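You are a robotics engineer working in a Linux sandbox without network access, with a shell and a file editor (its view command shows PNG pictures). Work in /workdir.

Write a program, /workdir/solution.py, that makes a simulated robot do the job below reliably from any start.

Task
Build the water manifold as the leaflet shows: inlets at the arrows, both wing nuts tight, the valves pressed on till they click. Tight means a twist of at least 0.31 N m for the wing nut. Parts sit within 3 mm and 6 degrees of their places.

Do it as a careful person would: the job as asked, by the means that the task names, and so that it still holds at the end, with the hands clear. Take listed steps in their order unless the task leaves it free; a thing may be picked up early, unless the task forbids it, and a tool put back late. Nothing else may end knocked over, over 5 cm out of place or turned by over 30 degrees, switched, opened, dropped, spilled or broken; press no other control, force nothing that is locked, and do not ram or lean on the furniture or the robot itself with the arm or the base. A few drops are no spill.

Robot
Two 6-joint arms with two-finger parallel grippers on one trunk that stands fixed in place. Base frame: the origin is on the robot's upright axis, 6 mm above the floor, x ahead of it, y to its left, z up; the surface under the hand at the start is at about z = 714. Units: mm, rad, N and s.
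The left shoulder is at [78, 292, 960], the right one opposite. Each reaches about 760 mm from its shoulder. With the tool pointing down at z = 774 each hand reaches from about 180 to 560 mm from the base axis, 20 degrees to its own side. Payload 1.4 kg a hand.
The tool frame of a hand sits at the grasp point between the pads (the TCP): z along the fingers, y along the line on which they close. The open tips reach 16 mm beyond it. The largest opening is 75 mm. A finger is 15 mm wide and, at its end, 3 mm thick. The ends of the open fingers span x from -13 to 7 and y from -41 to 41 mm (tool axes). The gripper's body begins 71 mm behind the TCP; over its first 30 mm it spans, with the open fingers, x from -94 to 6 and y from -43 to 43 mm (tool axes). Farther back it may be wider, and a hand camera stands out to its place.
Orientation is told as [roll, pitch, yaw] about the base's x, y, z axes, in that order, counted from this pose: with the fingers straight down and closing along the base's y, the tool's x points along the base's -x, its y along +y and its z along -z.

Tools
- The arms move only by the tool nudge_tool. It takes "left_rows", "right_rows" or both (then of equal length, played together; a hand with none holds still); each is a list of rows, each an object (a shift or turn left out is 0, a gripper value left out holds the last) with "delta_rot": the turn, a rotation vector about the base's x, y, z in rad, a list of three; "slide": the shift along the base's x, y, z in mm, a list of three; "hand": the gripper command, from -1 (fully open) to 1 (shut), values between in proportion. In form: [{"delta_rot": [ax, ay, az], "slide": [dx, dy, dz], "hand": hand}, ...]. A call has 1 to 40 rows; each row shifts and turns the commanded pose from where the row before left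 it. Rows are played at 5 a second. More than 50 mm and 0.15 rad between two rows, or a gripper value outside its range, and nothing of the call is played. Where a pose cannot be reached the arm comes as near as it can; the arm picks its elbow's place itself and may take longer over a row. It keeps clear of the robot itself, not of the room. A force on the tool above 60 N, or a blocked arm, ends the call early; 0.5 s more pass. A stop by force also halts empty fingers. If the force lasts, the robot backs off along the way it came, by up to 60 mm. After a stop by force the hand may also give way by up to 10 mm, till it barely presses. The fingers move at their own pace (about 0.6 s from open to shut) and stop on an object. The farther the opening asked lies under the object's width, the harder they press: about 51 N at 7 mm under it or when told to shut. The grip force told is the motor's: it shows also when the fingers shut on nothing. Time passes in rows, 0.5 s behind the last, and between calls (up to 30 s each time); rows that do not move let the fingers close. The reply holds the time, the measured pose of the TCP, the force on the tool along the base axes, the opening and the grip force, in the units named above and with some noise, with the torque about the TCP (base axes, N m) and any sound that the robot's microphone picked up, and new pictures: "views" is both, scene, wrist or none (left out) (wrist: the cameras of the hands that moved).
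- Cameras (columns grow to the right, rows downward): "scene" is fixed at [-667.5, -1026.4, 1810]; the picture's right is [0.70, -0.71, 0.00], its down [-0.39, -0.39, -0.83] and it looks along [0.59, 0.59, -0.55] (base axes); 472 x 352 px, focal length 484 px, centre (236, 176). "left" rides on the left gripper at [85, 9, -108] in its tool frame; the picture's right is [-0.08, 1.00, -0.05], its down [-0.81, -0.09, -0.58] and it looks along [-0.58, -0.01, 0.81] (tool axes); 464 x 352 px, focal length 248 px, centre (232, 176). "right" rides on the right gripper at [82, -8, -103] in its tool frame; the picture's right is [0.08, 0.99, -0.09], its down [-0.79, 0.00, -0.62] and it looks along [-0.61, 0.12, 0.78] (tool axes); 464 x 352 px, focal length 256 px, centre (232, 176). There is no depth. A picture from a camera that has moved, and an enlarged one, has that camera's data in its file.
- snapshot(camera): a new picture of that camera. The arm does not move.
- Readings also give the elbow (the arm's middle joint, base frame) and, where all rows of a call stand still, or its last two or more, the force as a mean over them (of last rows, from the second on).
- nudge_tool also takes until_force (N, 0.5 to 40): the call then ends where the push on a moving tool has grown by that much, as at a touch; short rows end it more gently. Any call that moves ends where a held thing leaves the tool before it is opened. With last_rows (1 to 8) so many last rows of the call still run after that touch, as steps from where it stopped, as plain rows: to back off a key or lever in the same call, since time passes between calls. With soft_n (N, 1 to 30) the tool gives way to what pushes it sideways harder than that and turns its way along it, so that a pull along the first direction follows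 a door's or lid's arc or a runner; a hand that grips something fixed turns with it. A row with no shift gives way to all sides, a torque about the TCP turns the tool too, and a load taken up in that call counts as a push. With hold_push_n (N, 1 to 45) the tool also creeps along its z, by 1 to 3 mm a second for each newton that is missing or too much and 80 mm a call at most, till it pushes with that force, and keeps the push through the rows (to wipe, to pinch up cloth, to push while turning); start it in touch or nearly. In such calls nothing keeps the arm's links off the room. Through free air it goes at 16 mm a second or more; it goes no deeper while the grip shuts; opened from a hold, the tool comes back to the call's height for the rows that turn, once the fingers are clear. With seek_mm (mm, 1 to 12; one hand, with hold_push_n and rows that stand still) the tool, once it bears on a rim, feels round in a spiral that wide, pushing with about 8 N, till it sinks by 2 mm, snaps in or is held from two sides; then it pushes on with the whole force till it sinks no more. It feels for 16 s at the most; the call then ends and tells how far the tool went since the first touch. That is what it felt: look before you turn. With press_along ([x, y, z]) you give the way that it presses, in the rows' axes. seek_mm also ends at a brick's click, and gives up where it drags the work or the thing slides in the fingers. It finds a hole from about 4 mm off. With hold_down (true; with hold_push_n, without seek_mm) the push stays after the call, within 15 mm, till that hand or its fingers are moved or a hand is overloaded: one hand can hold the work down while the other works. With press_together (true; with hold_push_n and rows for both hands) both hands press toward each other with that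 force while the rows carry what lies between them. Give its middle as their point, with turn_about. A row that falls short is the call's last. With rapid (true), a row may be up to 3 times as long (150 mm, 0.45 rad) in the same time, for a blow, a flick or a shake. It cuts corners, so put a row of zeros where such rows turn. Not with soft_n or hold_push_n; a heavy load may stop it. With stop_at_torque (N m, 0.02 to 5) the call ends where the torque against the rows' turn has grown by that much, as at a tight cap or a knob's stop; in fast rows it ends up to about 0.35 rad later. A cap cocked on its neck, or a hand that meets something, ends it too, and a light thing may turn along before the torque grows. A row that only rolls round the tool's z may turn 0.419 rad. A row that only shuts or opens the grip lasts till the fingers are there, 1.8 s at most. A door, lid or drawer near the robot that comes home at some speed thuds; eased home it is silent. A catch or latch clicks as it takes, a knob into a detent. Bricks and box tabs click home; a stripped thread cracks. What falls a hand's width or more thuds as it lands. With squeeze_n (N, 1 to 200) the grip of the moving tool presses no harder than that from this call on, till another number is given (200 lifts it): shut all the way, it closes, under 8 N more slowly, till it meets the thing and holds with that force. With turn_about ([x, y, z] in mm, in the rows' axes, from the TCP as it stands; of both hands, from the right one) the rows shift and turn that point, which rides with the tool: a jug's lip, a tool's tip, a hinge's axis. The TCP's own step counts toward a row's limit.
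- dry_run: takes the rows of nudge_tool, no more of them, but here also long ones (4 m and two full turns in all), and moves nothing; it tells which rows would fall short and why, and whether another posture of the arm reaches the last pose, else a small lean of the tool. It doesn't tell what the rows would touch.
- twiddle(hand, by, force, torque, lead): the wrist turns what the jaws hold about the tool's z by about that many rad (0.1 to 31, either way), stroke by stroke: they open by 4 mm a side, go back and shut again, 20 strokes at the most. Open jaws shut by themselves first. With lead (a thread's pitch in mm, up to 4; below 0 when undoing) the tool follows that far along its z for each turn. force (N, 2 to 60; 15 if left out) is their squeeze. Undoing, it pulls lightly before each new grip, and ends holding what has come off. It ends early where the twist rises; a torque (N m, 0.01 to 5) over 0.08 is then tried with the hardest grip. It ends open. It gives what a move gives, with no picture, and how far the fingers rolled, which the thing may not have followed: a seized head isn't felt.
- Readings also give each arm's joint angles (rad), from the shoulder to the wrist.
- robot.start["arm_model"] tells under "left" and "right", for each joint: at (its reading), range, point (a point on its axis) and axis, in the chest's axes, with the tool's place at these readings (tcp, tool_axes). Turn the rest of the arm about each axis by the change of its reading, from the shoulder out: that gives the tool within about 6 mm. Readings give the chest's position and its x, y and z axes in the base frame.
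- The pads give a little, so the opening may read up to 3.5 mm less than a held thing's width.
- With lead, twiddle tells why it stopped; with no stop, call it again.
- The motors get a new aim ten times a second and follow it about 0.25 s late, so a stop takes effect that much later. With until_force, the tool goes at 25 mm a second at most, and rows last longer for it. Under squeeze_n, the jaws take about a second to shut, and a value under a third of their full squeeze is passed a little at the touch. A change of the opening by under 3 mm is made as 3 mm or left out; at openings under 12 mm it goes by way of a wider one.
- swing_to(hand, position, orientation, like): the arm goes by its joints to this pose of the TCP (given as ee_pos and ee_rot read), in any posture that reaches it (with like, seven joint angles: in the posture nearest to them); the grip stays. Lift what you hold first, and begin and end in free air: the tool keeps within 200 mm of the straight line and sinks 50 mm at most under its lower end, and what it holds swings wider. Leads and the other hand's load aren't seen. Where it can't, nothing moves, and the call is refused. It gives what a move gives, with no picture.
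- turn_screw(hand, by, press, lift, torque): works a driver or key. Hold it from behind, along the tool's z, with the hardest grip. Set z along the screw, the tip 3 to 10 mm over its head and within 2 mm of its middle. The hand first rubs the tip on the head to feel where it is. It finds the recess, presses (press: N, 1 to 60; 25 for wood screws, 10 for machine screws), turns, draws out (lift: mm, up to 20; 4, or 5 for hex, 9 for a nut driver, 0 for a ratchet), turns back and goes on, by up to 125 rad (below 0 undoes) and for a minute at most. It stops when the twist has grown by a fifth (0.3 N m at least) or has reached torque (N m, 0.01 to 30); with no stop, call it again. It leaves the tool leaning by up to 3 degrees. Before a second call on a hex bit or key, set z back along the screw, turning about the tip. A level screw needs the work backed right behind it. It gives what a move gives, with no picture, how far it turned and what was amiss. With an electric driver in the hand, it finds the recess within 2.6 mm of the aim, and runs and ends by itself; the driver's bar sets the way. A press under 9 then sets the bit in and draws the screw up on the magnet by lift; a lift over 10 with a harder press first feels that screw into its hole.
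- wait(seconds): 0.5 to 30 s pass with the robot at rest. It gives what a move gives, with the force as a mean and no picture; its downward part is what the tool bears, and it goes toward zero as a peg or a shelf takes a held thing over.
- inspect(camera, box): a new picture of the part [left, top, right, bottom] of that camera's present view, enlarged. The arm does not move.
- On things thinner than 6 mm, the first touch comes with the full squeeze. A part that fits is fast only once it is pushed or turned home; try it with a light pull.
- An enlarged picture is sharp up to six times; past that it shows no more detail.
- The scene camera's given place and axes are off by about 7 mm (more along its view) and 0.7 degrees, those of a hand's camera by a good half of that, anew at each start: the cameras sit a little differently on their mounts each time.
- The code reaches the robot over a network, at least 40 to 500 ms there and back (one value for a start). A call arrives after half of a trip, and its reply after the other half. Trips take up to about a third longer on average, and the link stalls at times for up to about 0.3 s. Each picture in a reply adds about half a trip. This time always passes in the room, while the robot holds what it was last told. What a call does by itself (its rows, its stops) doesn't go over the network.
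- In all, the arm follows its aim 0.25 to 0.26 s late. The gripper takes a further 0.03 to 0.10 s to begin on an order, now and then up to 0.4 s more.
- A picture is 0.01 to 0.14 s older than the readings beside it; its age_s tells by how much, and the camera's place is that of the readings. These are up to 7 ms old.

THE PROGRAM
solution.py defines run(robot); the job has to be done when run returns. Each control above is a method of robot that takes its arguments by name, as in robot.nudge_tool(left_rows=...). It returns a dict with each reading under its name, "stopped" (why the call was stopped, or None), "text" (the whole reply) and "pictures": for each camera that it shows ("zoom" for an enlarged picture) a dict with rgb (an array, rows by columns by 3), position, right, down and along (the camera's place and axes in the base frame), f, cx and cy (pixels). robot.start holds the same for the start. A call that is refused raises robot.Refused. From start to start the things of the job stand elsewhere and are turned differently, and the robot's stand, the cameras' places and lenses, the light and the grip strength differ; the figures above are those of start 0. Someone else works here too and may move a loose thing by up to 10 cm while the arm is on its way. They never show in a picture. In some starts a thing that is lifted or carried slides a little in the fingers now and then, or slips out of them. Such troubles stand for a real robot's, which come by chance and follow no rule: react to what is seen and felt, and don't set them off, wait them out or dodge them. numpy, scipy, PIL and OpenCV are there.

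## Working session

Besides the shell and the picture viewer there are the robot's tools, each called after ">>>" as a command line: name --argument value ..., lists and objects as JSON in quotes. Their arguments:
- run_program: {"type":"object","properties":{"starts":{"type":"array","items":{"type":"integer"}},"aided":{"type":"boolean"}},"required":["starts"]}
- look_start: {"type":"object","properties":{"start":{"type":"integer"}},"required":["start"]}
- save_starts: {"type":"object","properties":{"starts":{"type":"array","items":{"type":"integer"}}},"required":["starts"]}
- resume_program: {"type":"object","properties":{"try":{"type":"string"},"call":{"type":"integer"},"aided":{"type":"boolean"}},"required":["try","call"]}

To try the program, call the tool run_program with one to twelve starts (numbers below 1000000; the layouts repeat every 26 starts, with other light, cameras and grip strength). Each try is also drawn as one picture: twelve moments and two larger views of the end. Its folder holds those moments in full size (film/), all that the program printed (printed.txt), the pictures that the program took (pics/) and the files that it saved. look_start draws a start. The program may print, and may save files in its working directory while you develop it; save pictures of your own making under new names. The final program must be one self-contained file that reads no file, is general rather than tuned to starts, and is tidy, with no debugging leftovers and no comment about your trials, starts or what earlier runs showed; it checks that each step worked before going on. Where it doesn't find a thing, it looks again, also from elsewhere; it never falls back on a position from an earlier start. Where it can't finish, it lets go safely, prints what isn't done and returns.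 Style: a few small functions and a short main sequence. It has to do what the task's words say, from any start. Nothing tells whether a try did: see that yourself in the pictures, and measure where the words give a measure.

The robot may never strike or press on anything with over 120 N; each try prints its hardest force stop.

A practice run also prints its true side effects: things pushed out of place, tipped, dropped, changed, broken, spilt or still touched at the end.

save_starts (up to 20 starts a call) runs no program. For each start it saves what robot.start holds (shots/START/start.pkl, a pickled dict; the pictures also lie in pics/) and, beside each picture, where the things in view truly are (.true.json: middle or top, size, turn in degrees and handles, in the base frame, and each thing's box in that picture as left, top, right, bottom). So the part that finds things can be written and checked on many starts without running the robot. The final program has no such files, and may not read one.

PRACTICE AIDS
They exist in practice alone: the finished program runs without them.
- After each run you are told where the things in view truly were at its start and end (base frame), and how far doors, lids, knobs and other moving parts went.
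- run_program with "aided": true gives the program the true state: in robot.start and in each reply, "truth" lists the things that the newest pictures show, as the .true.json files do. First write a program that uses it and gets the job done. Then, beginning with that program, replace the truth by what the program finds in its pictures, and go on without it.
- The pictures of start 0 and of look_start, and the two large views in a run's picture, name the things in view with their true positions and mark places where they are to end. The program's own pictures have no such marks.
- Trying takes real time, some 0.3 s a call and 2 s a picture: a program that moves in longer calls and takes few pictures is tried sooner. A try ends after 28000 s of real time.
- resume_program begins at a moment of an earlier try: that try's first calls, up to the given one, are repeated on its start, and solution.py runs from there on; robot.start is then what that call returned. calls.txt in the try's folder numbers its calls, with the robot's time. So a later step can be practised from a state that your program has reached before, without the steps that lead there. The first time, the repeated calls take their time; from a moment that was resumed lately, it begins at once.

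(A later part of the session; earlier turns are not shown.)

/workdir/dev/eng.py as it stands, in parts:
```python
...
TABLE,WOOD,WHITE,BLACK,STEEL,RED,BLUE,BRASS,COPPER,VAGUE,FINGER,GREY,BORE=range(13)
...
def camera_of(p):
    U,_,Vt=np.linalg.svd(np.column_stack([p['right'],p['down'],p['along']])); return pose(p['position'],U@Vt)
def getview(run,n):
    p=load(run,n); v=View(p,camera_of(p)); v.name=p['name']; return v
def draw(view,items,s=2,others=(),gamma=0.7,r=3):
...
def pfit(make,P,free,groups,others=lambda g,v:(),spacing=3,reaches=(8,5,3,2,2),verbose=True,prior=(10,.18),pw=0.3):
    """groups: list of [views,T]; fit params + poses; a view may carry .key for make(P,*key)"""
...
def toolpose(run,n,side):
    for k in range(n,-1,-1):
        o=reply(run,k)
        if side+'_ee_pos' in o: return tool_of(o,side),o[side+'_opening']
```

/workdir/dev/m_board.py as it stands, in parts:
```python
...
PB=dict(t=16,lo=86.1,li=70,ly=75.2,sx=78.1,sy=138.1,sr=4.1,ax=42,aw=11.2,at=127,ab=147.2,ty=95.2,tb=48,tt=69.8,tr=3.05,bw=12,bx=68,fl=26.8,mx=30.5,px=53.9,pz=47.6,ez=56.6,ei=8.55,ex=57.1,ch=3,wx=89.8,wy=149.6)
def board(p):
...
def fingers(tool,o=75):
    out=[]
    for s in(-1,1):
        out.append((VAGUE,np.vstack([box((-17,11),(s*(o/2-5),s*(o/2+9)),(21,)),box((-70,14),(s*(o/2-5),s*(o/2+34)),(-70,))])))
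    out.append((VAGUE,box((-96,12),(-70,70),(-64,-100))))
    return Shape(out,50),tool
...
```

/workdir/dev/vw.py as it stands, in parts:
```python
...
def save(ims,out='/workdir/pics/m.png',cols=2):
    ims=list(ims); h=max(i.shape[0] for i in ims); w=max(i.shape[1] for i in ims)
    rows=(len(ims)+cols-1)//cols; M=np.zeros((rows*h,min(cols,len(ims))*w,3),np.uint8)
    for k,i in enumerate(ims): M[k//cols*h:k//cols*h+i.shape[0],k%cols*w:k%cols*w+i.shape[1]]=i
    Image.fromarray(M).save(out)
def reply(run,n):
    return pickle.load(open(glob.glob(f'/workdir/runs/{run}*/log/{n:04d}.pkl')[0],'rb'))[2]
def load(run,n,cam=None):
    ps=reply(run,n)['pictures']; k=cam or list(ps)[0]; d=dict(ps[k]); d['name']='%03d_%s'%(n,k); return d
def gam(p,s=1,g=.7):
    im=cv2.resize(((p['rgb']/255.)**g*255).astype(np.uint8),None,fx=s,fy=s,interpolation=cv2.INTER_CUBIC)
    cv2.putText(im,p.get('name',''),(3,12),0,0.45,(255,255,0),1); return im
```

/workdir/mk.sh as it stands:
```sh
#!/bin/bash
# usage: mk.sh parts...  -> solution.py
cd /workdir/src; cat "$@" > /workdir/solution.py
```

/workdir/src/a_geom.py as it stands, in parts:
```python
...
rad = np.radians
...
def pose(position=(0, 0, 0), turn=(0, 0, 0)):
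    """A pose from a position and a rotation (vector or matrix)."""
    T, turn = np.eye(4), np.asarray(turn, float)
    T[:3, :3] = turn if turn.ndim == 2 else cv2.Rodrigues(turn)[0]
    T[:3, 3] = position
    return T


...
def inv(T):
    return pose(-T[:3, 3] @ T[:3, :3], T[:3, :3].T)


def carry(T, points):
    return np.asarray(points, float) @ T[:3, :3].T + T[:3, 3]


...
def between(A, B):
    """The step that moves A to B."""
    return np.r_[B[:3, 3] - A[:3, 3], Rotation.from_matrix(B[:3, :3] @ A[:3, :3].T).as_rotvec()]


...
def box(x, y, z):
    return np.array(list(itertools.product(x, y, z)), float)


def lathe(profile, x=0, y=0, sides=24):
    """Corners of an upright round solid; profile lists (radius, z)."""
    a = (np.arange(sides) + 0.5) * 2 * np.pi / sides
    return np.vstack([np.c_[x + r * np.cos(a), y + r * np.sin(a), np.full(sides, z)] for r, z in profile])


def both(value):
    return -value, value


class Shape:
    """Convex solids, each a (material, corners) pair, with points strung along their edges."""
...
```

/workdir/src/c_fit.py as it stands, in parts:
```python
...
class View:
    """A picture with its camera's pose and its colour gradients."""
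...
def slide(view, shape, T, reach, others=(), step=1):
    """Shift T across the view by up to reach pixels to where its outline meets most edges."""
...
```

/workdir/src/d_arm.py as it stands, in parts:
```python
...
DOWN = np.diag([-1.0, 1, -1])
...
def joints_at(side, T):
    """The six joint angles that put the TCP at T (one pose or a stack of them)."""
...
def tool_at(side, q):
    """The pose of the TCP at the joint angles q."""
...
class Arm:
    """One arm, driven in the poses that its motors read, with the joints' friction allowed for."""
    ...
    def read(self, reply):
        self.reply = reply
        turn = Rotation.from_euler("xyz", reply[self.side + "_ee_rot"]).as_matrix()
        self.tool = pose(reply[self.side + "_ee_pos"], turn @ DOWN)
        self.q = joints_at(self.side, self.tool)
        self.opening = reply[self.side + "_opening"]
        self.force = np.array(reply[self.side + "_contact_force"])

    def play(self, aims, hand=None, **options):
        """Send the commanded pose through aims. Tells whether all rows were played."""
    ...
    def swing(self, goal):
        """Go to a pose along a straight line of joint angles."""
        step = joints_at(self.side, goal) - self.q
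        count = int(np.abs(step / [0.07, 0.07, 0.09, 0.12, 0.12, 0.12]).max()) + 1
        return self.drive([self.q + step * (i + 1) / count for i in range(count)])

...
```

>>> run_program --starts '[0]'

```text
start 0: the program ran to its end; ended at 606 s after 116 calls; force stops 0; side effects: none; picture: runs/012_start0/film.png
truly, at the start (base frame, mm): red manifold bar middle [402.0, 173.0, 752.0], turned -178.0 degrees; blue manifold bar middle [415.0, -237.0, 752.0], turned -178.0 degrees; clamp strap middle [426.0, 224.0, 742.0], turned 89.0 degrees; clamp strap middle [455.0, -297.0, 742.0], turned 93.0 degrees; wing nut middle [288.0, 261.0, 736.0], turned -115.0 degrees; wing nut middle [318.0, -321.0, 736.0], turned -37.0 degrees; red valve middle [340.0, 351.0, 724.0], turned -89.0 degrees; red valve middle [457.0, 287.0, 739.0], turned 144.0 degrees; blue valve middle [472.0, -338.0, 756.0], turned -80.0 degrees; blue valve middle [583.0, -347.0, 724.0], turned -16.0 degrees; manifold backboard middle [409.0, -32.0, 763.0], turned -88.0 degrees; manifold job board middle [409.0, -32.0, 726.0], turned -88.0 degrees; work light middle [158.0, -712.0, 882.0], turned -42.0 degrees
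truly, at the end (base frame, mm): red manifold bar middle [402.0, 173.0, 752.0], turned -178.0 degrees; blue manifold bar middle [415.0, -237.0, 752.0], turned -178.0 degrees; clamp strap middle [426.0, 224.0, 742.0], turned 89.0 degrees; clamp strap middle [455.0, -297.0, 742.0], turned 93.0 degrees; wing nut middle [318.0, -321.0, 736.0], turned -37.0 degrees; red valve middle [340.0, 351.0, 724.0], turned -89.0 degrees; red valve middle [457.0, 287.0, 739.0], turned 144.0 degrees; blue valve middle [472.0, -338.0, 756.0], turned -80.0 degrees; blue valve middle [583.0, -347.0, 724.0], turned -16.0 degrees
```

```bash
cd /workdir/dev; cat > an16.py <<'E'
from m_board import *
rec=pickle.load(open(f'../runs/012_start0/rec.pkl','rb')); sh=Shape(board(PB),4)
for key in sorted({r[:3] for r in rec}):
    R=[r for r in rec if r[:3]==key]; d=np.array([r[4] for r in R])*1000; e=np.array([r[5] for r in R])
    print(key,'sd',d[1:].std(0).round(1),'pos',' '.join('(%.1f %.1f %.1f)'%tuple(x[:3]) for x in e))
    if R[0][7] is not None:
        T=pose((409,-32,729),Z*rad(2)); o=[]
        for i,r in enumerate(R):
            v=View(r[7],camera_of(r[7]))
            if i==0: T,_=slide(v,sh,T,30,[fingers(r[6])]); T,q,_=fit([v],sh,T,[fingers(r[6])],(30,.1),(10,8,5,3))
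            T,q,_=fit([v],sh,T,[fingers(r[6])],(30,.1),(3,2,2)); o.append(carry(inv(T),r[6][:3,3])-r[6][:3,3]@pose(turn=Z*rad(2))[:3,:3])
        o=np.array(o); print('    hidden',round(q,2),' '.join('(%.1f %.1f %.1f)'%tuple(x) for x in o-o.mean(0)))
E
python3 an16.py
```

```text
('left', 0, 0) sd [1.4 4.1 7.8 5.2 1.  1.4] pos (-0.9 1.2 -2.4) (0.7 -0.4 0.6) (-1.3 -0.1 -4.2) (0.6 -1.7 -1.5) (-2.8 1.1 -1.9) (-0.1 -1.2 -0.7) (0.5 -2.0 -2.4)
    hidden 0.97 (-0.5 -0.4 -0.1) (0.2 0.1 -0.1) (-0.1 0.0 -0.1) (0.6 0.4 -0.0) (-0.5 -0.6 0.0) (0.4 0.5 0.3) (-0.1 -0.1 -0.0)
('left', 0, 1) sd [0.9 2.1 5.5 3.5 1.  1.2] pos (-1.6 0.3 -1.6) (-1.8 0.6 -4.0) (-0.1 -0.5 -1.8) (-0.3 -0.4 -1.8) (-1.8 0.3 -5.2) (-1.2 -0.4 -1.9) (1.0 -0.4 -0.9)
('left', 0, 2) sd [1.3 3.5 7.2 4.  2.3 1.4] pos (1.3 0.3 -1.1) (-0.9 1.2 -5.4) (-0.4 1.2 -2.8) (0.5 -0.5 -1.0) (-2.6 2.3 -6.1) (-1.6 1.3 -3.9) (1.6 -0.5 0.5)
('left', 1, 0) sd [1.5 5.3 7.7 2.2 0.9 2.4] pos (-1.3 0.8 -5.9) (2.7 -2.5 2.6) (-0.3 -0.9 3.6) (-1.9 0.2 -1.1) (1.3 0.1 1.6) (-1.3 1.3 -1.8) (0.3 0.0 1.3)
    hidden 0.56 (1.7 0.1 -0.2) (-0.8 0.5 0.5) (-0.8 -0.3 0.7) (-0.4 -0.7 -0.5) (-0.0 1.1 -0.3) (0.3 -0.6 -0.3) (-0.0 -0.1 0.1)
('left', 1, 1) sd [1.7 5.2 8.8 3.9 1.  1.1] pos (1.3 -0.5 -0.8) (-0.7 -1.0 1.2) (-0.1 -0.1 -0.2) (-2.9 1.2 -4.7) (-1.6 1.4 -0.8) (1.7 -0.6 -0.1) (1.3 -0.3 1.7)
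('left', 1, 2) sd [ 0.8 10.9 12.9  5.9  1.8  3.4] pos (1.7 -1.4 -3.1) (-2.0 2.5 0.7) (-1.3 0.8 1.1) (0.2 0.7 0.8) (-0.9 -0.4 1.0) (1.9 -0.8 -2.5) (-0.1 -0.3 -1.8)
('right', 0, 0) sd [2.  2.8 4.7 3.3 0.5 2.1] pos (-3.8 -1.8 -4.3) (-1.9 -2.4 -2.2) (0.1 1.6 -0.6) (-2.8 -1.2 -3.7) (-0.9 0.9 2.5) (-0.8 -0.7 -0.8) (-1.2 -1.1 -1.7)
    hidden 0.96 (0.1 0.5 -0.0) (0.1 -0.4 -0.2) (-0.2 0.4 0.1) (0.4 -0.6 -0.1) (-0.2 0.2 0.3) (-0.1 -0.3 -0.2) (-0.1 0.2 0.1)
('right', 0, 1) sd [1.1 1.8 3.3 2.1 0.9 1.4] pos (-2.1 -2.3 -2.2) (-0.1 -0.2 0.2) (-0.3 -1.2 1.6) (0.5 -1.7 0.7) (-1.5 -1.4 -1.1) (-1.1 -1.5 -1.2) (-0.3 -1.6 0.1)
('right', 0, 2) sd [1.6 3.2 9.7 5.4 1.7 2.2] pos (0.3 -1.2 3.0) (0.1 -2.3 -0.0) (-1.5 -3.3 0.3) (-0.7 -3.0 0.4) (2.1 -1.0 4.0) (1.9 -2.6 2.8) (-0.2 -4.3 -1.9)
('right', 1, 0) sd [0.7 4.  8.9 3.6 0.5 1.6] pos (-0.6 -1.0 0.1) (-1.5 -0.2 -1.9) (-0.1 -0.6 -0.5) (2.4 1.8 0.2) (-2.6 -1.2 -1.7) (0.0 -0.0 -0.4) (1.9 0.8 2.5)
    hidden 0.94 (-0.2 0.8 0.1) (0.5 -0.8 -0.2) (0.4 -0.6 0.2) (-0.2 0.3 -0.0) (-0.1 -0.2 -0.0) (-0.3 0.6 -0.2) (-0.1 -0.1 0.1)
('right', 1, 1) sd [1.9 2.9 8.  4.7 1.4 2.7] pos (0.7 -1.3 -0.4) (-1.0 -0.4 -0.2) (-0.9 -1.6 -2.8) (0.8 2.0 2.6) (-1.5 -0.8 -1.1) (0.9 0.3 -0.8) (0.7 -0.3 1.0)
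('right', 1, 2) sd [2.  5.5 7.2 3.4 1.5 2.8] pos (1.6 -2.1 1.3) (-3.1 -2.3 -2.6) (-0.5 0.2 -0.5) (1.5 1.4 4.9) (-0.8 -1.4 -2.5) (0.9 1.1 2.1) (-2.3 0.5 -4.2)
```

```bash
cd /workdir/dev; python3 - <<'E'
import pickle,numpy as np
np.set_printoptions(precision=1,suppress=True,linewidth=200)
rec=pickle.load(open(f'../runs/012_start0/rec.pkl','rb'))
for s in('left','right'):
    d=np.array([r[4] for r in rec if r[0]==s and r[1]==0])*1000
    for j in range(6): print(s,j,d[:,j])
E
head -30 ../runs/012_start0/calls.txt | tr '\n' ';'
```

```text
left 0 [ 1.6  0.4 -1.7 -2.8  0.1 -2.8 -2.6 -0.3 -1.5 -0.5 -0.9 -1.6 -1.7  0.8  1.4  1.1  2.5 -1.4  1.5  2.5  1.6]
left 1 [ 3.5  5.  10.7  3.3 -2.5  6.4  8.1  5.6 12.8  8.6  8.3 11.8  7.2 11.6  4.4 10.1  5.6  4.7  4.5  7.6 -1.4]
left 2 [  4.8 -10.8   0.2  -0.2  13.5  -7.8  -4.3  -1.2  -3.3  -6.4  -5.8   3.   -3.1 -15.3  -3.3   5.8   2.8  -4.2  18.7   4.7  -0.6]
left 3 [ -1.8   8.1  -0.8  -6.9  -3.3   4.8  -4.2   5.4   5.9   3.6   3.8  -2.2   4.    9.5  -1.5  -5.8  -1.8   0.4 -11.3  -0.6  -5.4]
left 4 [-0.4 -1.5 -0.1 -0.3 -2.2  0.3 -2.2 -2.3  1.4 -1.2 -0.3  0.6 -1.3 -1.2  1.9  0.5 -2.1  2.3 -0.6 -5.  -2.2]
left 5 [ 0.5  1.4 -0.7 -0.8 -2.9  0.1 -1.6 -1.7 -0.9 -2.9 -2.3 -3.  -1.2  0.4  0.3 -0.1  3.3 -0.5  2.2  2.2  2.5]
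right 0 [ 0.2 -2.2  3.5  0.8  3.1  0.3 -0.2 -1.1  0.2 -1.4 -3.5 -0.2 -1.3 -1.2 -2.  -4.6 -5.  -4.6 -4.  -8.3 -7.5]
right 1 [-0.4  2.   1.5  3.4 -4.7  2.3  3.2  3.9  4.6  0.4  3.1  2.6  5.7  1.5 -4.7  1.8 -3.3 -1.1  3.2  3.1  6.7]
right 2 [ 20.    7.1  -0.6  11.   -2.3  -0.1   2.4   4.   -8.3  -6.7  -7.7   1.2  -3.4  -2.5  -4.2  -2.2   5.9   1.3 -21.6 -15.8  -1.9]
right 3 [-7.6  2.3 -3.4 -2.7  6.2  3.2  2.1  5.4  9.3 11.9 10.2  5.5  8.7  6.8  8.7  6.4  6.1  7.6 20.  16.8  8.9]
right 4 [ 1.  -1.7 -1.6 -0.4 -0.6 -1.6 -1.5 -3.3 -1.9 -1.9 -1.9 -2.2 -1.2 -4.2 -2.  -0.8  0.7 -2.1 -1.   2.8 -2.2]
right 5 [ 2.   1.5  5.2  2.5  2.7 -1.  -0.5 -0.2  2.1 -1.5 -1.5 -1.3 -1.4 -2.3 -1.9 -2.4 -6.8 -2.4 -3.8 -8.1 -6.3]
1 3.0 s nudge_tool;2 7.7 s nudge_tool;3 7.8 s snapshot;4 12.6 s nudge_tool;5 12.6 s snapshot;6 17.4 s nudge_tool;7 17.5 s snapshot;8 22.3 s nudge_tool;9 22.3 s snapshot;10 27.1 s nudge_tool;11 27.2 s snapshot;12 32.0 s nudge_tool;13 32.0 s snapshot;14 36.8 s nudge_tool;15 36.9 s snapshot;16 41.7 s nudge_tool;17 41.7 s snapshot;18 46.5 s nudge_tool;19 46.6 s snapshot;20 51.4 s nudge_tool;21 51.4 s snapshot;22 56.2 s nudge_tool;23 56.3 s snapshot;24 61.1 s nudge_tool;25 61.1 s snapshot;26 66.0 s nudge_tool;27 66.0 s snapshot;28 70.8 s nudge_tool;29 70.8 s snapshot;30 79.2 s nudge_tool;
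```

```bash
cd /workdir; cat > src/x_dither.py <<'E'

import pickle
def run(robot):
    rb=robot; rec=[]
    BAND=np.array([.009,.025,.017,.017,.016,.016]); sg=np.array([1,1,-1,1,1,1])
    s='left'; A=Arm(rb,s); G=pose((400,80,850),DOWN); A.swing(G); c=joints_at(s,G)
    def dith(): A.play([tool_at(s,c+sg*BAND*a*(-1)**j) for j,a in enumerate(np.linspace(1.7,.7,10)) for _ in range(2)]+[G])
    def note(k): rec.append((k,A.reply['t'],between(G,A.tool),A.force,np.array(A.reply[s+'_ft_torque']),A.reply['text']))
    dith()
    for i in range(25): A.read(rb.wait(seconds=1)); note('wait')
    for i in range(25): A.play([G]*3); note('zero')
    for i in range(25): A.play([pose((0,0,.5))@G,G,G,G]); note('tiny')
    for i in range(25): A.play([pose((0,0,3))@G,pose((0,0,-3))@G,G,G,G]); note('small')
    for i in range(15): dith(); A.play([G]*3); note('dith')
    for i in range(15): A.play([pose((-30,-20,30))@G]*4+[G]*4); note('back')
    for i in range(15): A.play([pose((-30,-20,30))@G]*4+[pose(np.array((-30,-20,30))*t)@G for t in np.linspace(1,0,20)**2]+[G]*3); note('slow')
    pickle.dump(rec,open('rec.pkl','wb'))
E
./mk.sh a_geom.py d_arm.py x_dither.py
```

```text
(no output)
```

>>> run_program --starts '[0,3]'

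```text
start 0: the program ran to its end; ended at 360 s after 162 calls; force stops 0; side effects: none; picture: runs/013_start0/film.png
truly, at the start (base frame, mm): red manifold bar middle [402.0, 173.0, 752.0], turned -178.0 degrees; blue manifold bar middle [415.0, -237.0, 752.0], turned -178.0 degrees; clamp strap middle [426.0, 224.0, 742.0], turned 89.0 degrees; clamp strap middle [455.0, -297.0, 742.0], turned 93.0 degrees; wing nut middle [288.0, 261.0, 736.0], turned -115.0 degrees; wing nut middle [318.0, -321.0, 736.0], turned -37.0 degrees; red valve middle [340.0, 351.0, 724.0], turned -89.0 degrees; red valve middle [457.0, 287.0, 739.0], turned 144.0 degrees; blue valve middle [472.0, -338.0, 756.0], turned -80.0 degrees; blue valve middle [583.0, -347.0, 724.0], turned -16.0 degrees; manifold backboard middle [409.0, -32.0, 763.0], turned -88.0 degrees; manifold job board middle [409.0, -32.0, 726.0], turned -88.0 degrees; work light middle [158.0, -712.0, 882.0], turned -42.0 degrees
truly, at the end (base frame, mm): red manifold bar middle [402.0, 173.0, 752.0], turned -178.0 degrees; blue manifold bar middle [415.0, -237.0, 752.0], turned -178.0 degrees; clamp strap middle [426.0, 224.0, 742.0], turned 89.0 degrees; clamp strap middle [455.0, -297.0, 742.0], turned 93.0 degrees; wing nut middle [288.0, 261.0, 736.0], turned -115.0 degrees; wing nut middle [318.0, -321.0, 736.0], turned -37.0 degrees; red valve middle [340.0, 351.0, 724.0], turned -89.0 degrees; red valve middle [457.0, 287.0, 739.0], turned 144.0 degrees; blue valve middle [472.0, -338.0, 756.0], turned -80.0 degrees; blue valve middle [583.0, -347.0, 724.0], turned -16.0 degrees; manifold backboard middle [409.0, -32.0, 763.0], turned -88.0 degrees; manifold job board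 middle [409.0, -32.0, 726.0], turned -88.0 degrees; manifold leaflet middle [674.0, -54.0, 846.0], turned -89.0 degrees; work light middle [158.0, -712.0, 882.0], turned -42.0 degrees

start 3: the program ran to its end; ended at 385 s after 162 calls; force stops 0; side effects: none; picture: runs/013_start3/film.png
truly, at the start (base frame, mm): red manifold bar middle [511.0, 264.0, 760.0], turned -174.0 degrees; blue manifold bar middle [555.0, -144.0, 760.0], turned -174.0 degrees; clamp strap middle [531.0, 322.0, 749.0], turned 98.0 degrees; clamp strap middle [601.0, -193.0, 749.0], turned 90.0 degrees; wing nut middle [416.0, 373.0, 743.0], turned 152.0 degrees; wing nut middle [529.0, -248.0, 743.0], turned -143.0 degrees; red valve middle [538.0, 442.0, 731.0], turned -85.0 degrees; red valve middle [586.0, 451.0, 738.0], turned 110.0 degrees; blue valve middle [603.0, -230.0, 763.0], turned -80.0 degrees; blue valve middle [746.0, -266.0, 731.0], turned 160.0 degrees; work light middle [334.0, -637.0, 890.0], turned -38.0 degrees
truly, at the end (base frame, mm): red manifold bar middle [511.0, 264.0, 760.0], turned -174.0 degrees; blue manifold bar middle [555.0, -144.0, 760.0], turned -174.0 degrees; clamp strap middle [531.0, 322.0, 749.0], turned 98.0 degrees; clamp strap middle [601.0, -193.0, 749.0], turned 90.0 degrees; wing nut middle [416.0, 373.0, 743.0], turned 152.0 degrees; wing nut middle [529.0, -248.0, 743.0], turned -143.0 degrees; red valve middle [586.0, 451.0, 738.0], turned 110.0 degrees; blue valve middle [603.0, -230.0, 763.0], turned -80.0 degrees; blue valve middle [746.0, -266.0, 731.0], turned 160.0 degrees; manifold backboard middle [533.0, 60.0, 771.0], turned -84.0 degrees; manifold job board middle [533.0, 60.0, 734.0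], turned -84.0 degrees; work light middle [334.0, -637.0, 890.0], turned -38.0 degrees; manifold leaflet middle [810.0, 94.0, 854.0], turned -85.0 degrees
```

```bash
cd /workdir/dev; python3 - <<'E'
import pickle,numpy as np
np.set_printoptions(precision=1,suppress=True,linewidth=220)
for run in('013_start0','013_start3'):
  rec=pickle.load(open(f'../runs/{run}/rec.pkl','rb'))
  for k in('wait','zero','tiny','small','dith','back','slow'):
    R=[r for r in rec if r[0]==k]; e=np.array([r[2] for r in R]); f=np.array([r[3] for r in R])
    print(run[4:],k,'pos mean',e[:,:3].mean(0),'sd',e[:,:3].std(0).round(2).tolist(),'rot sd',e[:,3:].std(0)*1000,'F sd',f.std(0),'F mean',f.mean(0))
    if run[-1]=='0' and k in('wait','zero','dith','slow'): print('    z',e[:15,2],'\n    Fz',f[:15,2])
print(rec[-1][5])
E
```

```text
start0 wait pos mean [-1.8  1.5 -2.6] sd [0.0, 0.0, 0.0] rot sd [0. 0. 0.] F sd [0.5 0.4 0.5] F mean [-0.4 -0.1 -0.2]
    z [-2.6 -2.6 -2.6 -2.6 -2.6 -2.6 -2.6 -2.6 -2.6 -2.6 -2.6 -2.6 -2.6 -2.6 -2.6] 
    Fz [-0.7 -0.4 -1.1 -0.5 -0.4 -0.5  0.3 -0.1 -0.5  0.   0.5 -0.5 -0.7  0.8 -0.1]
start0 zero pos mean [-1.8  1.5 -2.6] sd [0.0, 0.0, 0.0] rot sd [0. 0. 0.] F sd [0.5 0.5 0.4] F mean [-0.1  0.1 -0.1]
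    z [-2.6 -2.6 -2.6 -2.6 -2.6 -2.6 -2.6 -2.6 -2.6 -2.6 -2.6 -2.6 -2.6 -2.6 -2.6] 
    Fz [-0.2  0.2 -0.1  0.5 -0.3  0.4  0.5 -0.2  0.2 -0.4  0.  -0.6 -0.7  0.4 -0.1]
start0 tiny pos mean [-1.9  1.3 -2.6] sd [0.15, 0.15, 0.04] rot sd [0.7 0.4 0.4] F sd [1.  0.6 0.5] F mean [-0.8  0.4 -0.4]
start0 small pos mean [-1.9  1.2 -2.7] sd [0.2, 0.16, 0.05] rot sd [0.7 0.  0.4] F sd [0.8 0.7 0.5] F mean [-1.1  0.5 -0.6]
start0 dith pos mean [-1.3 -0.4 -1.7] sd [1.13, 0.91, 1.41] rot sd [2.2 3.4 2. ] F sd [1.5 1.  0.5] F mean [ 0.5 -0.2 -0. ]
    z [-1.9 -1.4 -2.2 -3.1 -2.8 -0.5 -1.6 -3.4  2.2 -1.7 -0.2 -2.2 -1.8 -3.8 -1.7] 
    Fz [-0.1  0.4 -0.5  0.5 -0.5  0.1 -0.8  0.7  0.5  0.2  1.   0.2 -0.8 -0.5 -0.4]
start0 back pos mean [-6.6  0.3  4.2] sd [1.91, 1.81, 1.29] rot sd [3.4 5.5 0.9] F sd [1.  0.7 0.6] F mean [-3.8  2.  -0.3]
start0 slow pos mean [-9.5 -2.7  7.3] sd [0.9, 0.49, 1.06] rot sd [0.5 1.8 0.8] F sd [0.5 0.4 0.5] F mean [-4.8  2.  -0.2]
    z [6.1 5.8 6.3 5.9 6.1 6.9 6.7 7.7 7.7 7.6 7.6 8.  9.3 8.6 8.5] 
    Fz [ 0.  -0.9  0.5 -0.4 -1.   0.1 -0.4  0.1 -0.8 -0.1  0.  -0.7  0.1  0.7 -0.2]
start3 wait pos mean [-1.1  0.5 -1.3] sd [0.0, 0.0, 0.0] rot sd [0. 0. 0.] F sd [0.4 0.6 0.4] F mean [ 1.3 -0.7  0.2]
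start3 zero pos mean [-1.1  0.5 -1.3] sd [0.0, 0.0, 0.0] rot sd [0. 0. 0.] F sd [0.6 0.5 0.4] F mean [ 1.2 -0.7  0.1]
start3 tiny pos mean [-1.   0.7 -1.3] sd [0.03, 0.08, 0.0] rot sd [0.7 0.  0.9] F sd [0.8 0.5 0.5] F mean [ 1.6 -0.9  0.1]
start3 small pos mean [-1.1  0.7 -1.3] sd [0.03, 0.04, 0.0] rot sd [0.  0.  0.8] F sd [0.7 0.5 0.5] F mean [-0.7  0.3 -0.3]
start3 dith pos mean [-2.7  0.5 -2.9] sd [0.73, 0.66, 0.66] rot sd [1.9 2.3 1.6] F sd [1.2 0.7 0.6] F mean [ 0.4 -0.2 -0.3]
start3 back pos mean [-7.1  0.4  4.7] sd [0.67, 0.59, 1.02] rot sd [2.1 3.  0. ] F sd [0.8 0.7 0.6] F mean [-3.4  1.9  0.1]
start3 slow pos mean [-9.9 -2.7  8.1] sd [1.17, 0.23, 1.04] rot sd [1.1 2.1 0.6] F sd [0.6 0.5 0.4] F mean [-4.1  2.   0.3]
t: 385.1
left_ee_pos: [387.9, 77.3, 859.1]
left_ee_rot: [0.005, 0.009, 0.005]
left_contact_force: [-3.2, 1.9, 0.6]
left_mean force: [-3.88, 1.74, -0.03]
left_ft_torque: [0.05, 0.02, 0.05]
left_opening: 75.0
left_gripper_force: 0.1
left_joint angles: [0.539, 0.707, 0.0, 1.353, 1.094, 1.569, 0.543]
left_elbow: [223.9, 202.0, 1161.1]
right_ee_pos: [307.3, -377.9, 953.5]
right_ee_rot: [-0.007, 0.019, -0.016]
right_contact_force: [-0.1, -0.1, 0.5]
right_mean force: [0.05, 0.23, 0.11]
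right_ft_torque: [0.01, -0.01, 0.01]
right_opening: 75.0
right_gripper_force: 0.1
right_joint angles: [-0.257, 0.133, 0.0, 1.791, 1.234, 1.583, -0.241]
right_elbow: [112.9, -313.8, 1222.1]
left joints allow a turn about the tool's z of: [2.618, -1.571]
chest position: [-0.1, -0.1, 960.1]
chest axes: [[1.0, 0.0, 0.0], [0.0, 1.0, 0.0], [0.0, 0.0, 1.0]]
```

```bash
cd /workdir/dev; cat > m_parts.py <<'E'
from m_board import *
def along_x(c): return c[:,[2,0,1]]
def octo(xs,w,z0,z1,c): return np.vstack([box(xs,both(w),(z0+c,z1-c)),box(xs,both(w-c),(z0,z1))])
PR=dict(L=82,w=15,h=30,c=2,nl=112,nw=11,n0=4,n1=26,nc=1.5,b=18,s=45,br=12,bh=32,sr=6,sh=47,sc=1.2,hr=3.5,hx=119,hw=11,rx=116,rr=13,tx=132,tr=10.5)
def bar(p,col=BLUE):
    S=[(col,octo(both(p['b']),p['w']+.05,-.05,p['h']+.05,p['c']))]
    for s in(-1,1):
        S.append((BRASS,np.vstack([octo((s*p['b'],s*(p['L']-p['c'])),p['w'],0,p['h'],p['c']),box((s*p['L'],),both(p['w']-p['c']),(p['c'],p['h']-p['c']))])))
        S.append((BRASS,octo((s*p['L'],s*p['nl']),p['nw'],p['n0'],p['n1'],p['nc'])))
        S.append((BRASS,lathe([(p['br'],p['h']),(p['br'],p['bh'])],s*p['s'])))
        S.append((COPPER,lathe([(p['sr'],p['bh']),(p['sr'],p['sh']-p['sc']),(p['sr']-p['sc'],p['sh'])],s*p['s'])))
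        S.append((BORE,lathe([(p['hr'],p['sh']-1),(p['hr'],p['sh']+.05)],s*p['s'])))
    z=(p['n0']+p['n1'])/2
    S.append((BRASS,along_x(lathe([(p['hw'],-p['nl']),(p['hw'],-p['hx'])],0,z,6))))
    S.append((col,along_x(lathe([(p['rr'],p['nl']),(p['rr'],p['rx'])],0,z))))
    S.append((BRASS,along_x(lathe([(p['tr'],p['rx']),(p['tr'],p['tx'])],0,z))))
    return S
B0=pose((409,-32,729),Z*rad(2))
def regboard(run,n,side,B=B0):
    v=getview(run,n); o=[fingers(*toolpose(run,n,side))]; sh=Shape(board(PB),4)
    T,_=slide(v,sh,B,30,o); T,q,_=fit([v],sh,T,o,(30,.1),(10,8,5,3,2)); return T,q,o
if __name__=='__main__':
    G=[];O=[]
    for run,ns in(('010',range(3,9)),('010',range(10,16)),('010',range(17,23)),('006',range(24,30)),('006',range(19,20))):
        T,q,o=regboard(run,ns[0],'right'); vs=[getview(run,n) for n in ns]; sh=Shape(bar(PR),2)
        Tb=T@pose((-6,-205,0)); Tb,_=slide(vs[0],sh,Tb,12,o); Tb,qb,_=fit(vs[:1],sh,Tb,o,(3,.01),(5,3,2)); print(q,qb,between(np.eye(4),inv(T)@Tb))
        G.append([vs,Tb,T]);O.append(o)
    P=pfit(bar,PR,[k for k in PR if k not in('w','h')],G,lambda g,v:O[g],1.5,(12,10,8,6,4,3,2))
    for g in G: print(between(np.eye(4),inv(g[2])@g[1])*[1,1,1,57,57,57])
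    sh=Shape(bar(P),1.5)
    save([draw(G[i][0][k],[(sh,G[i][1])],1.3,O[i]) for i,k in((0,1),(0,4),(1,1),(1,2),(2,1),(3,1))],cols=3)
E
python3 m_parts.py
```

```text
0.9014075022489992 0.7975811441906011 [  -7.94 -204.81    2.41   -0.     -0.      0.  ]
0.956531644517052 0.7602748134223805 [  -7.9  -205.46    0.21   -0.     -0.     -0.  ]
0.9827611157772791 0.8039725610653856 [  -7.99 -205.48    1.38   -0.     -0.     -0.  ]
0.9376297462459313 0.9052693992711577 [  -7.87 -205.05    0.49    0.     -0.     -0.  ]
0.9667776000202357 0.858077940065055 [  -8.07 -206.04    1.94   -0.     -0.     -0.  ]Traceback (most recent call last):
  File "/workdir/dev/m_parts.py", line 28, in <module>
    P=pfit(bar,PR,[k for k in PR if k not in('w','h')],G,lambda g,v:O[g],1.5,(12,10,8,6,4,3,2))
  File "/workdir/dev/eng.py", line 46, in pfit
    for gi,(views,T) in enumerate(groups):
           ^^^^^^^^^
ValueError: too many values to unpack (expected 2)
```

```bash
cd /workdir/dev; sed -i 's/for gi,(views,T) in enumerate(groups):/for gi,(views,T,*_) in enumerate(groups):/' eng.py; python3 m_parts.py | tail -6
```

```text
L=82.11(0.11), c=1.79(0.05), nl=112.19(0.15), nw=10.93(0.03), n0=3.58(0.15), n1=25.88(0.14), nc=1.37(0.14), b=18.11(0.03), s=45.02(0.06), br=14.40(0.08), bh=27.59(1.83), sr=6.10(0.02), sh=46.84(0.07), sc=2.35(0.03), hr=3.73(0.02), hx=118.44(0.15), hw=10.47(0.09), rx=118.15(0.17), rr=13.04(0.06), tx=134.53(0.20), tr=10.47(0.05) | inl 0.83 med 0.32
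[  -7.69 -205.13    1.42    0.17   -0.11    0.21]
[  -7.89 -205.38    0.9    -0.09    0.11    0.  ]
[  -7.86 -205.38    1.54    0.34    0.21    0.26]
[  -7.7  -205.29    0.52   -0.12   -0.25   -0.15]
[  -7.93 -205.94    1.53   -0.13   -0.25   -0.13]
```

View /workdir/pics/m.png

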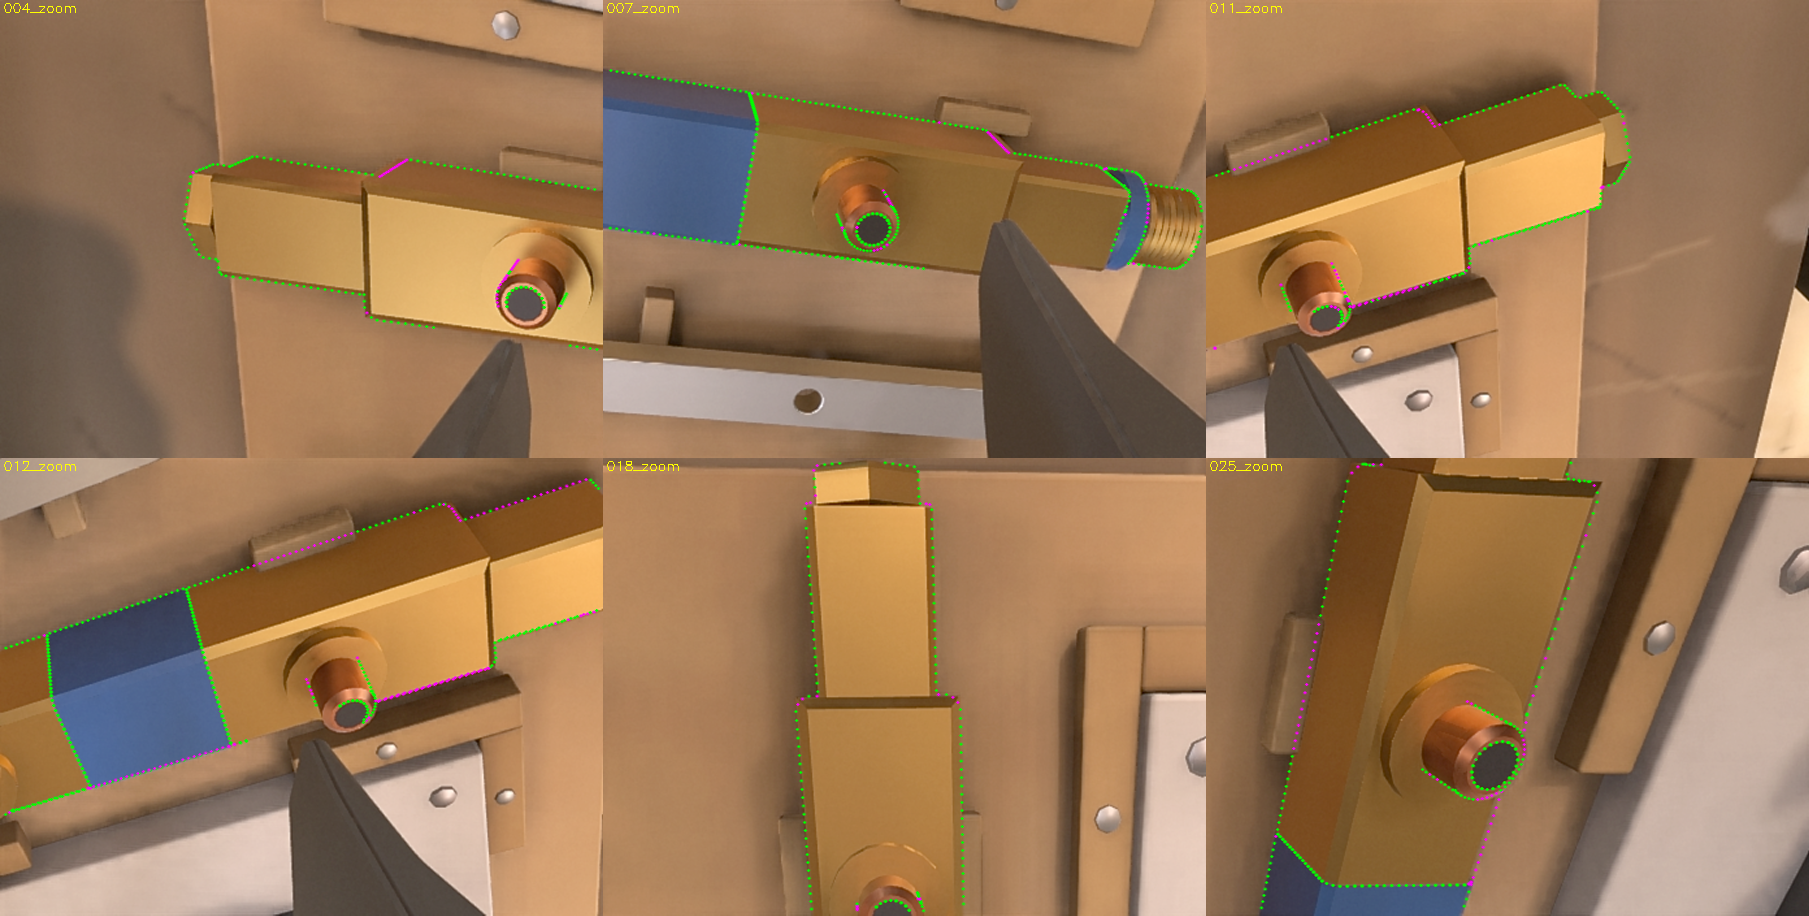

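```bash
cd /workdir/dev; python3 -c "
from vw import *
save([gam(load('006',n)) for n in (32,33,36,39,57,42,51,52,56,30,53,50)],cols=4)"
```

```text
(no output)
```

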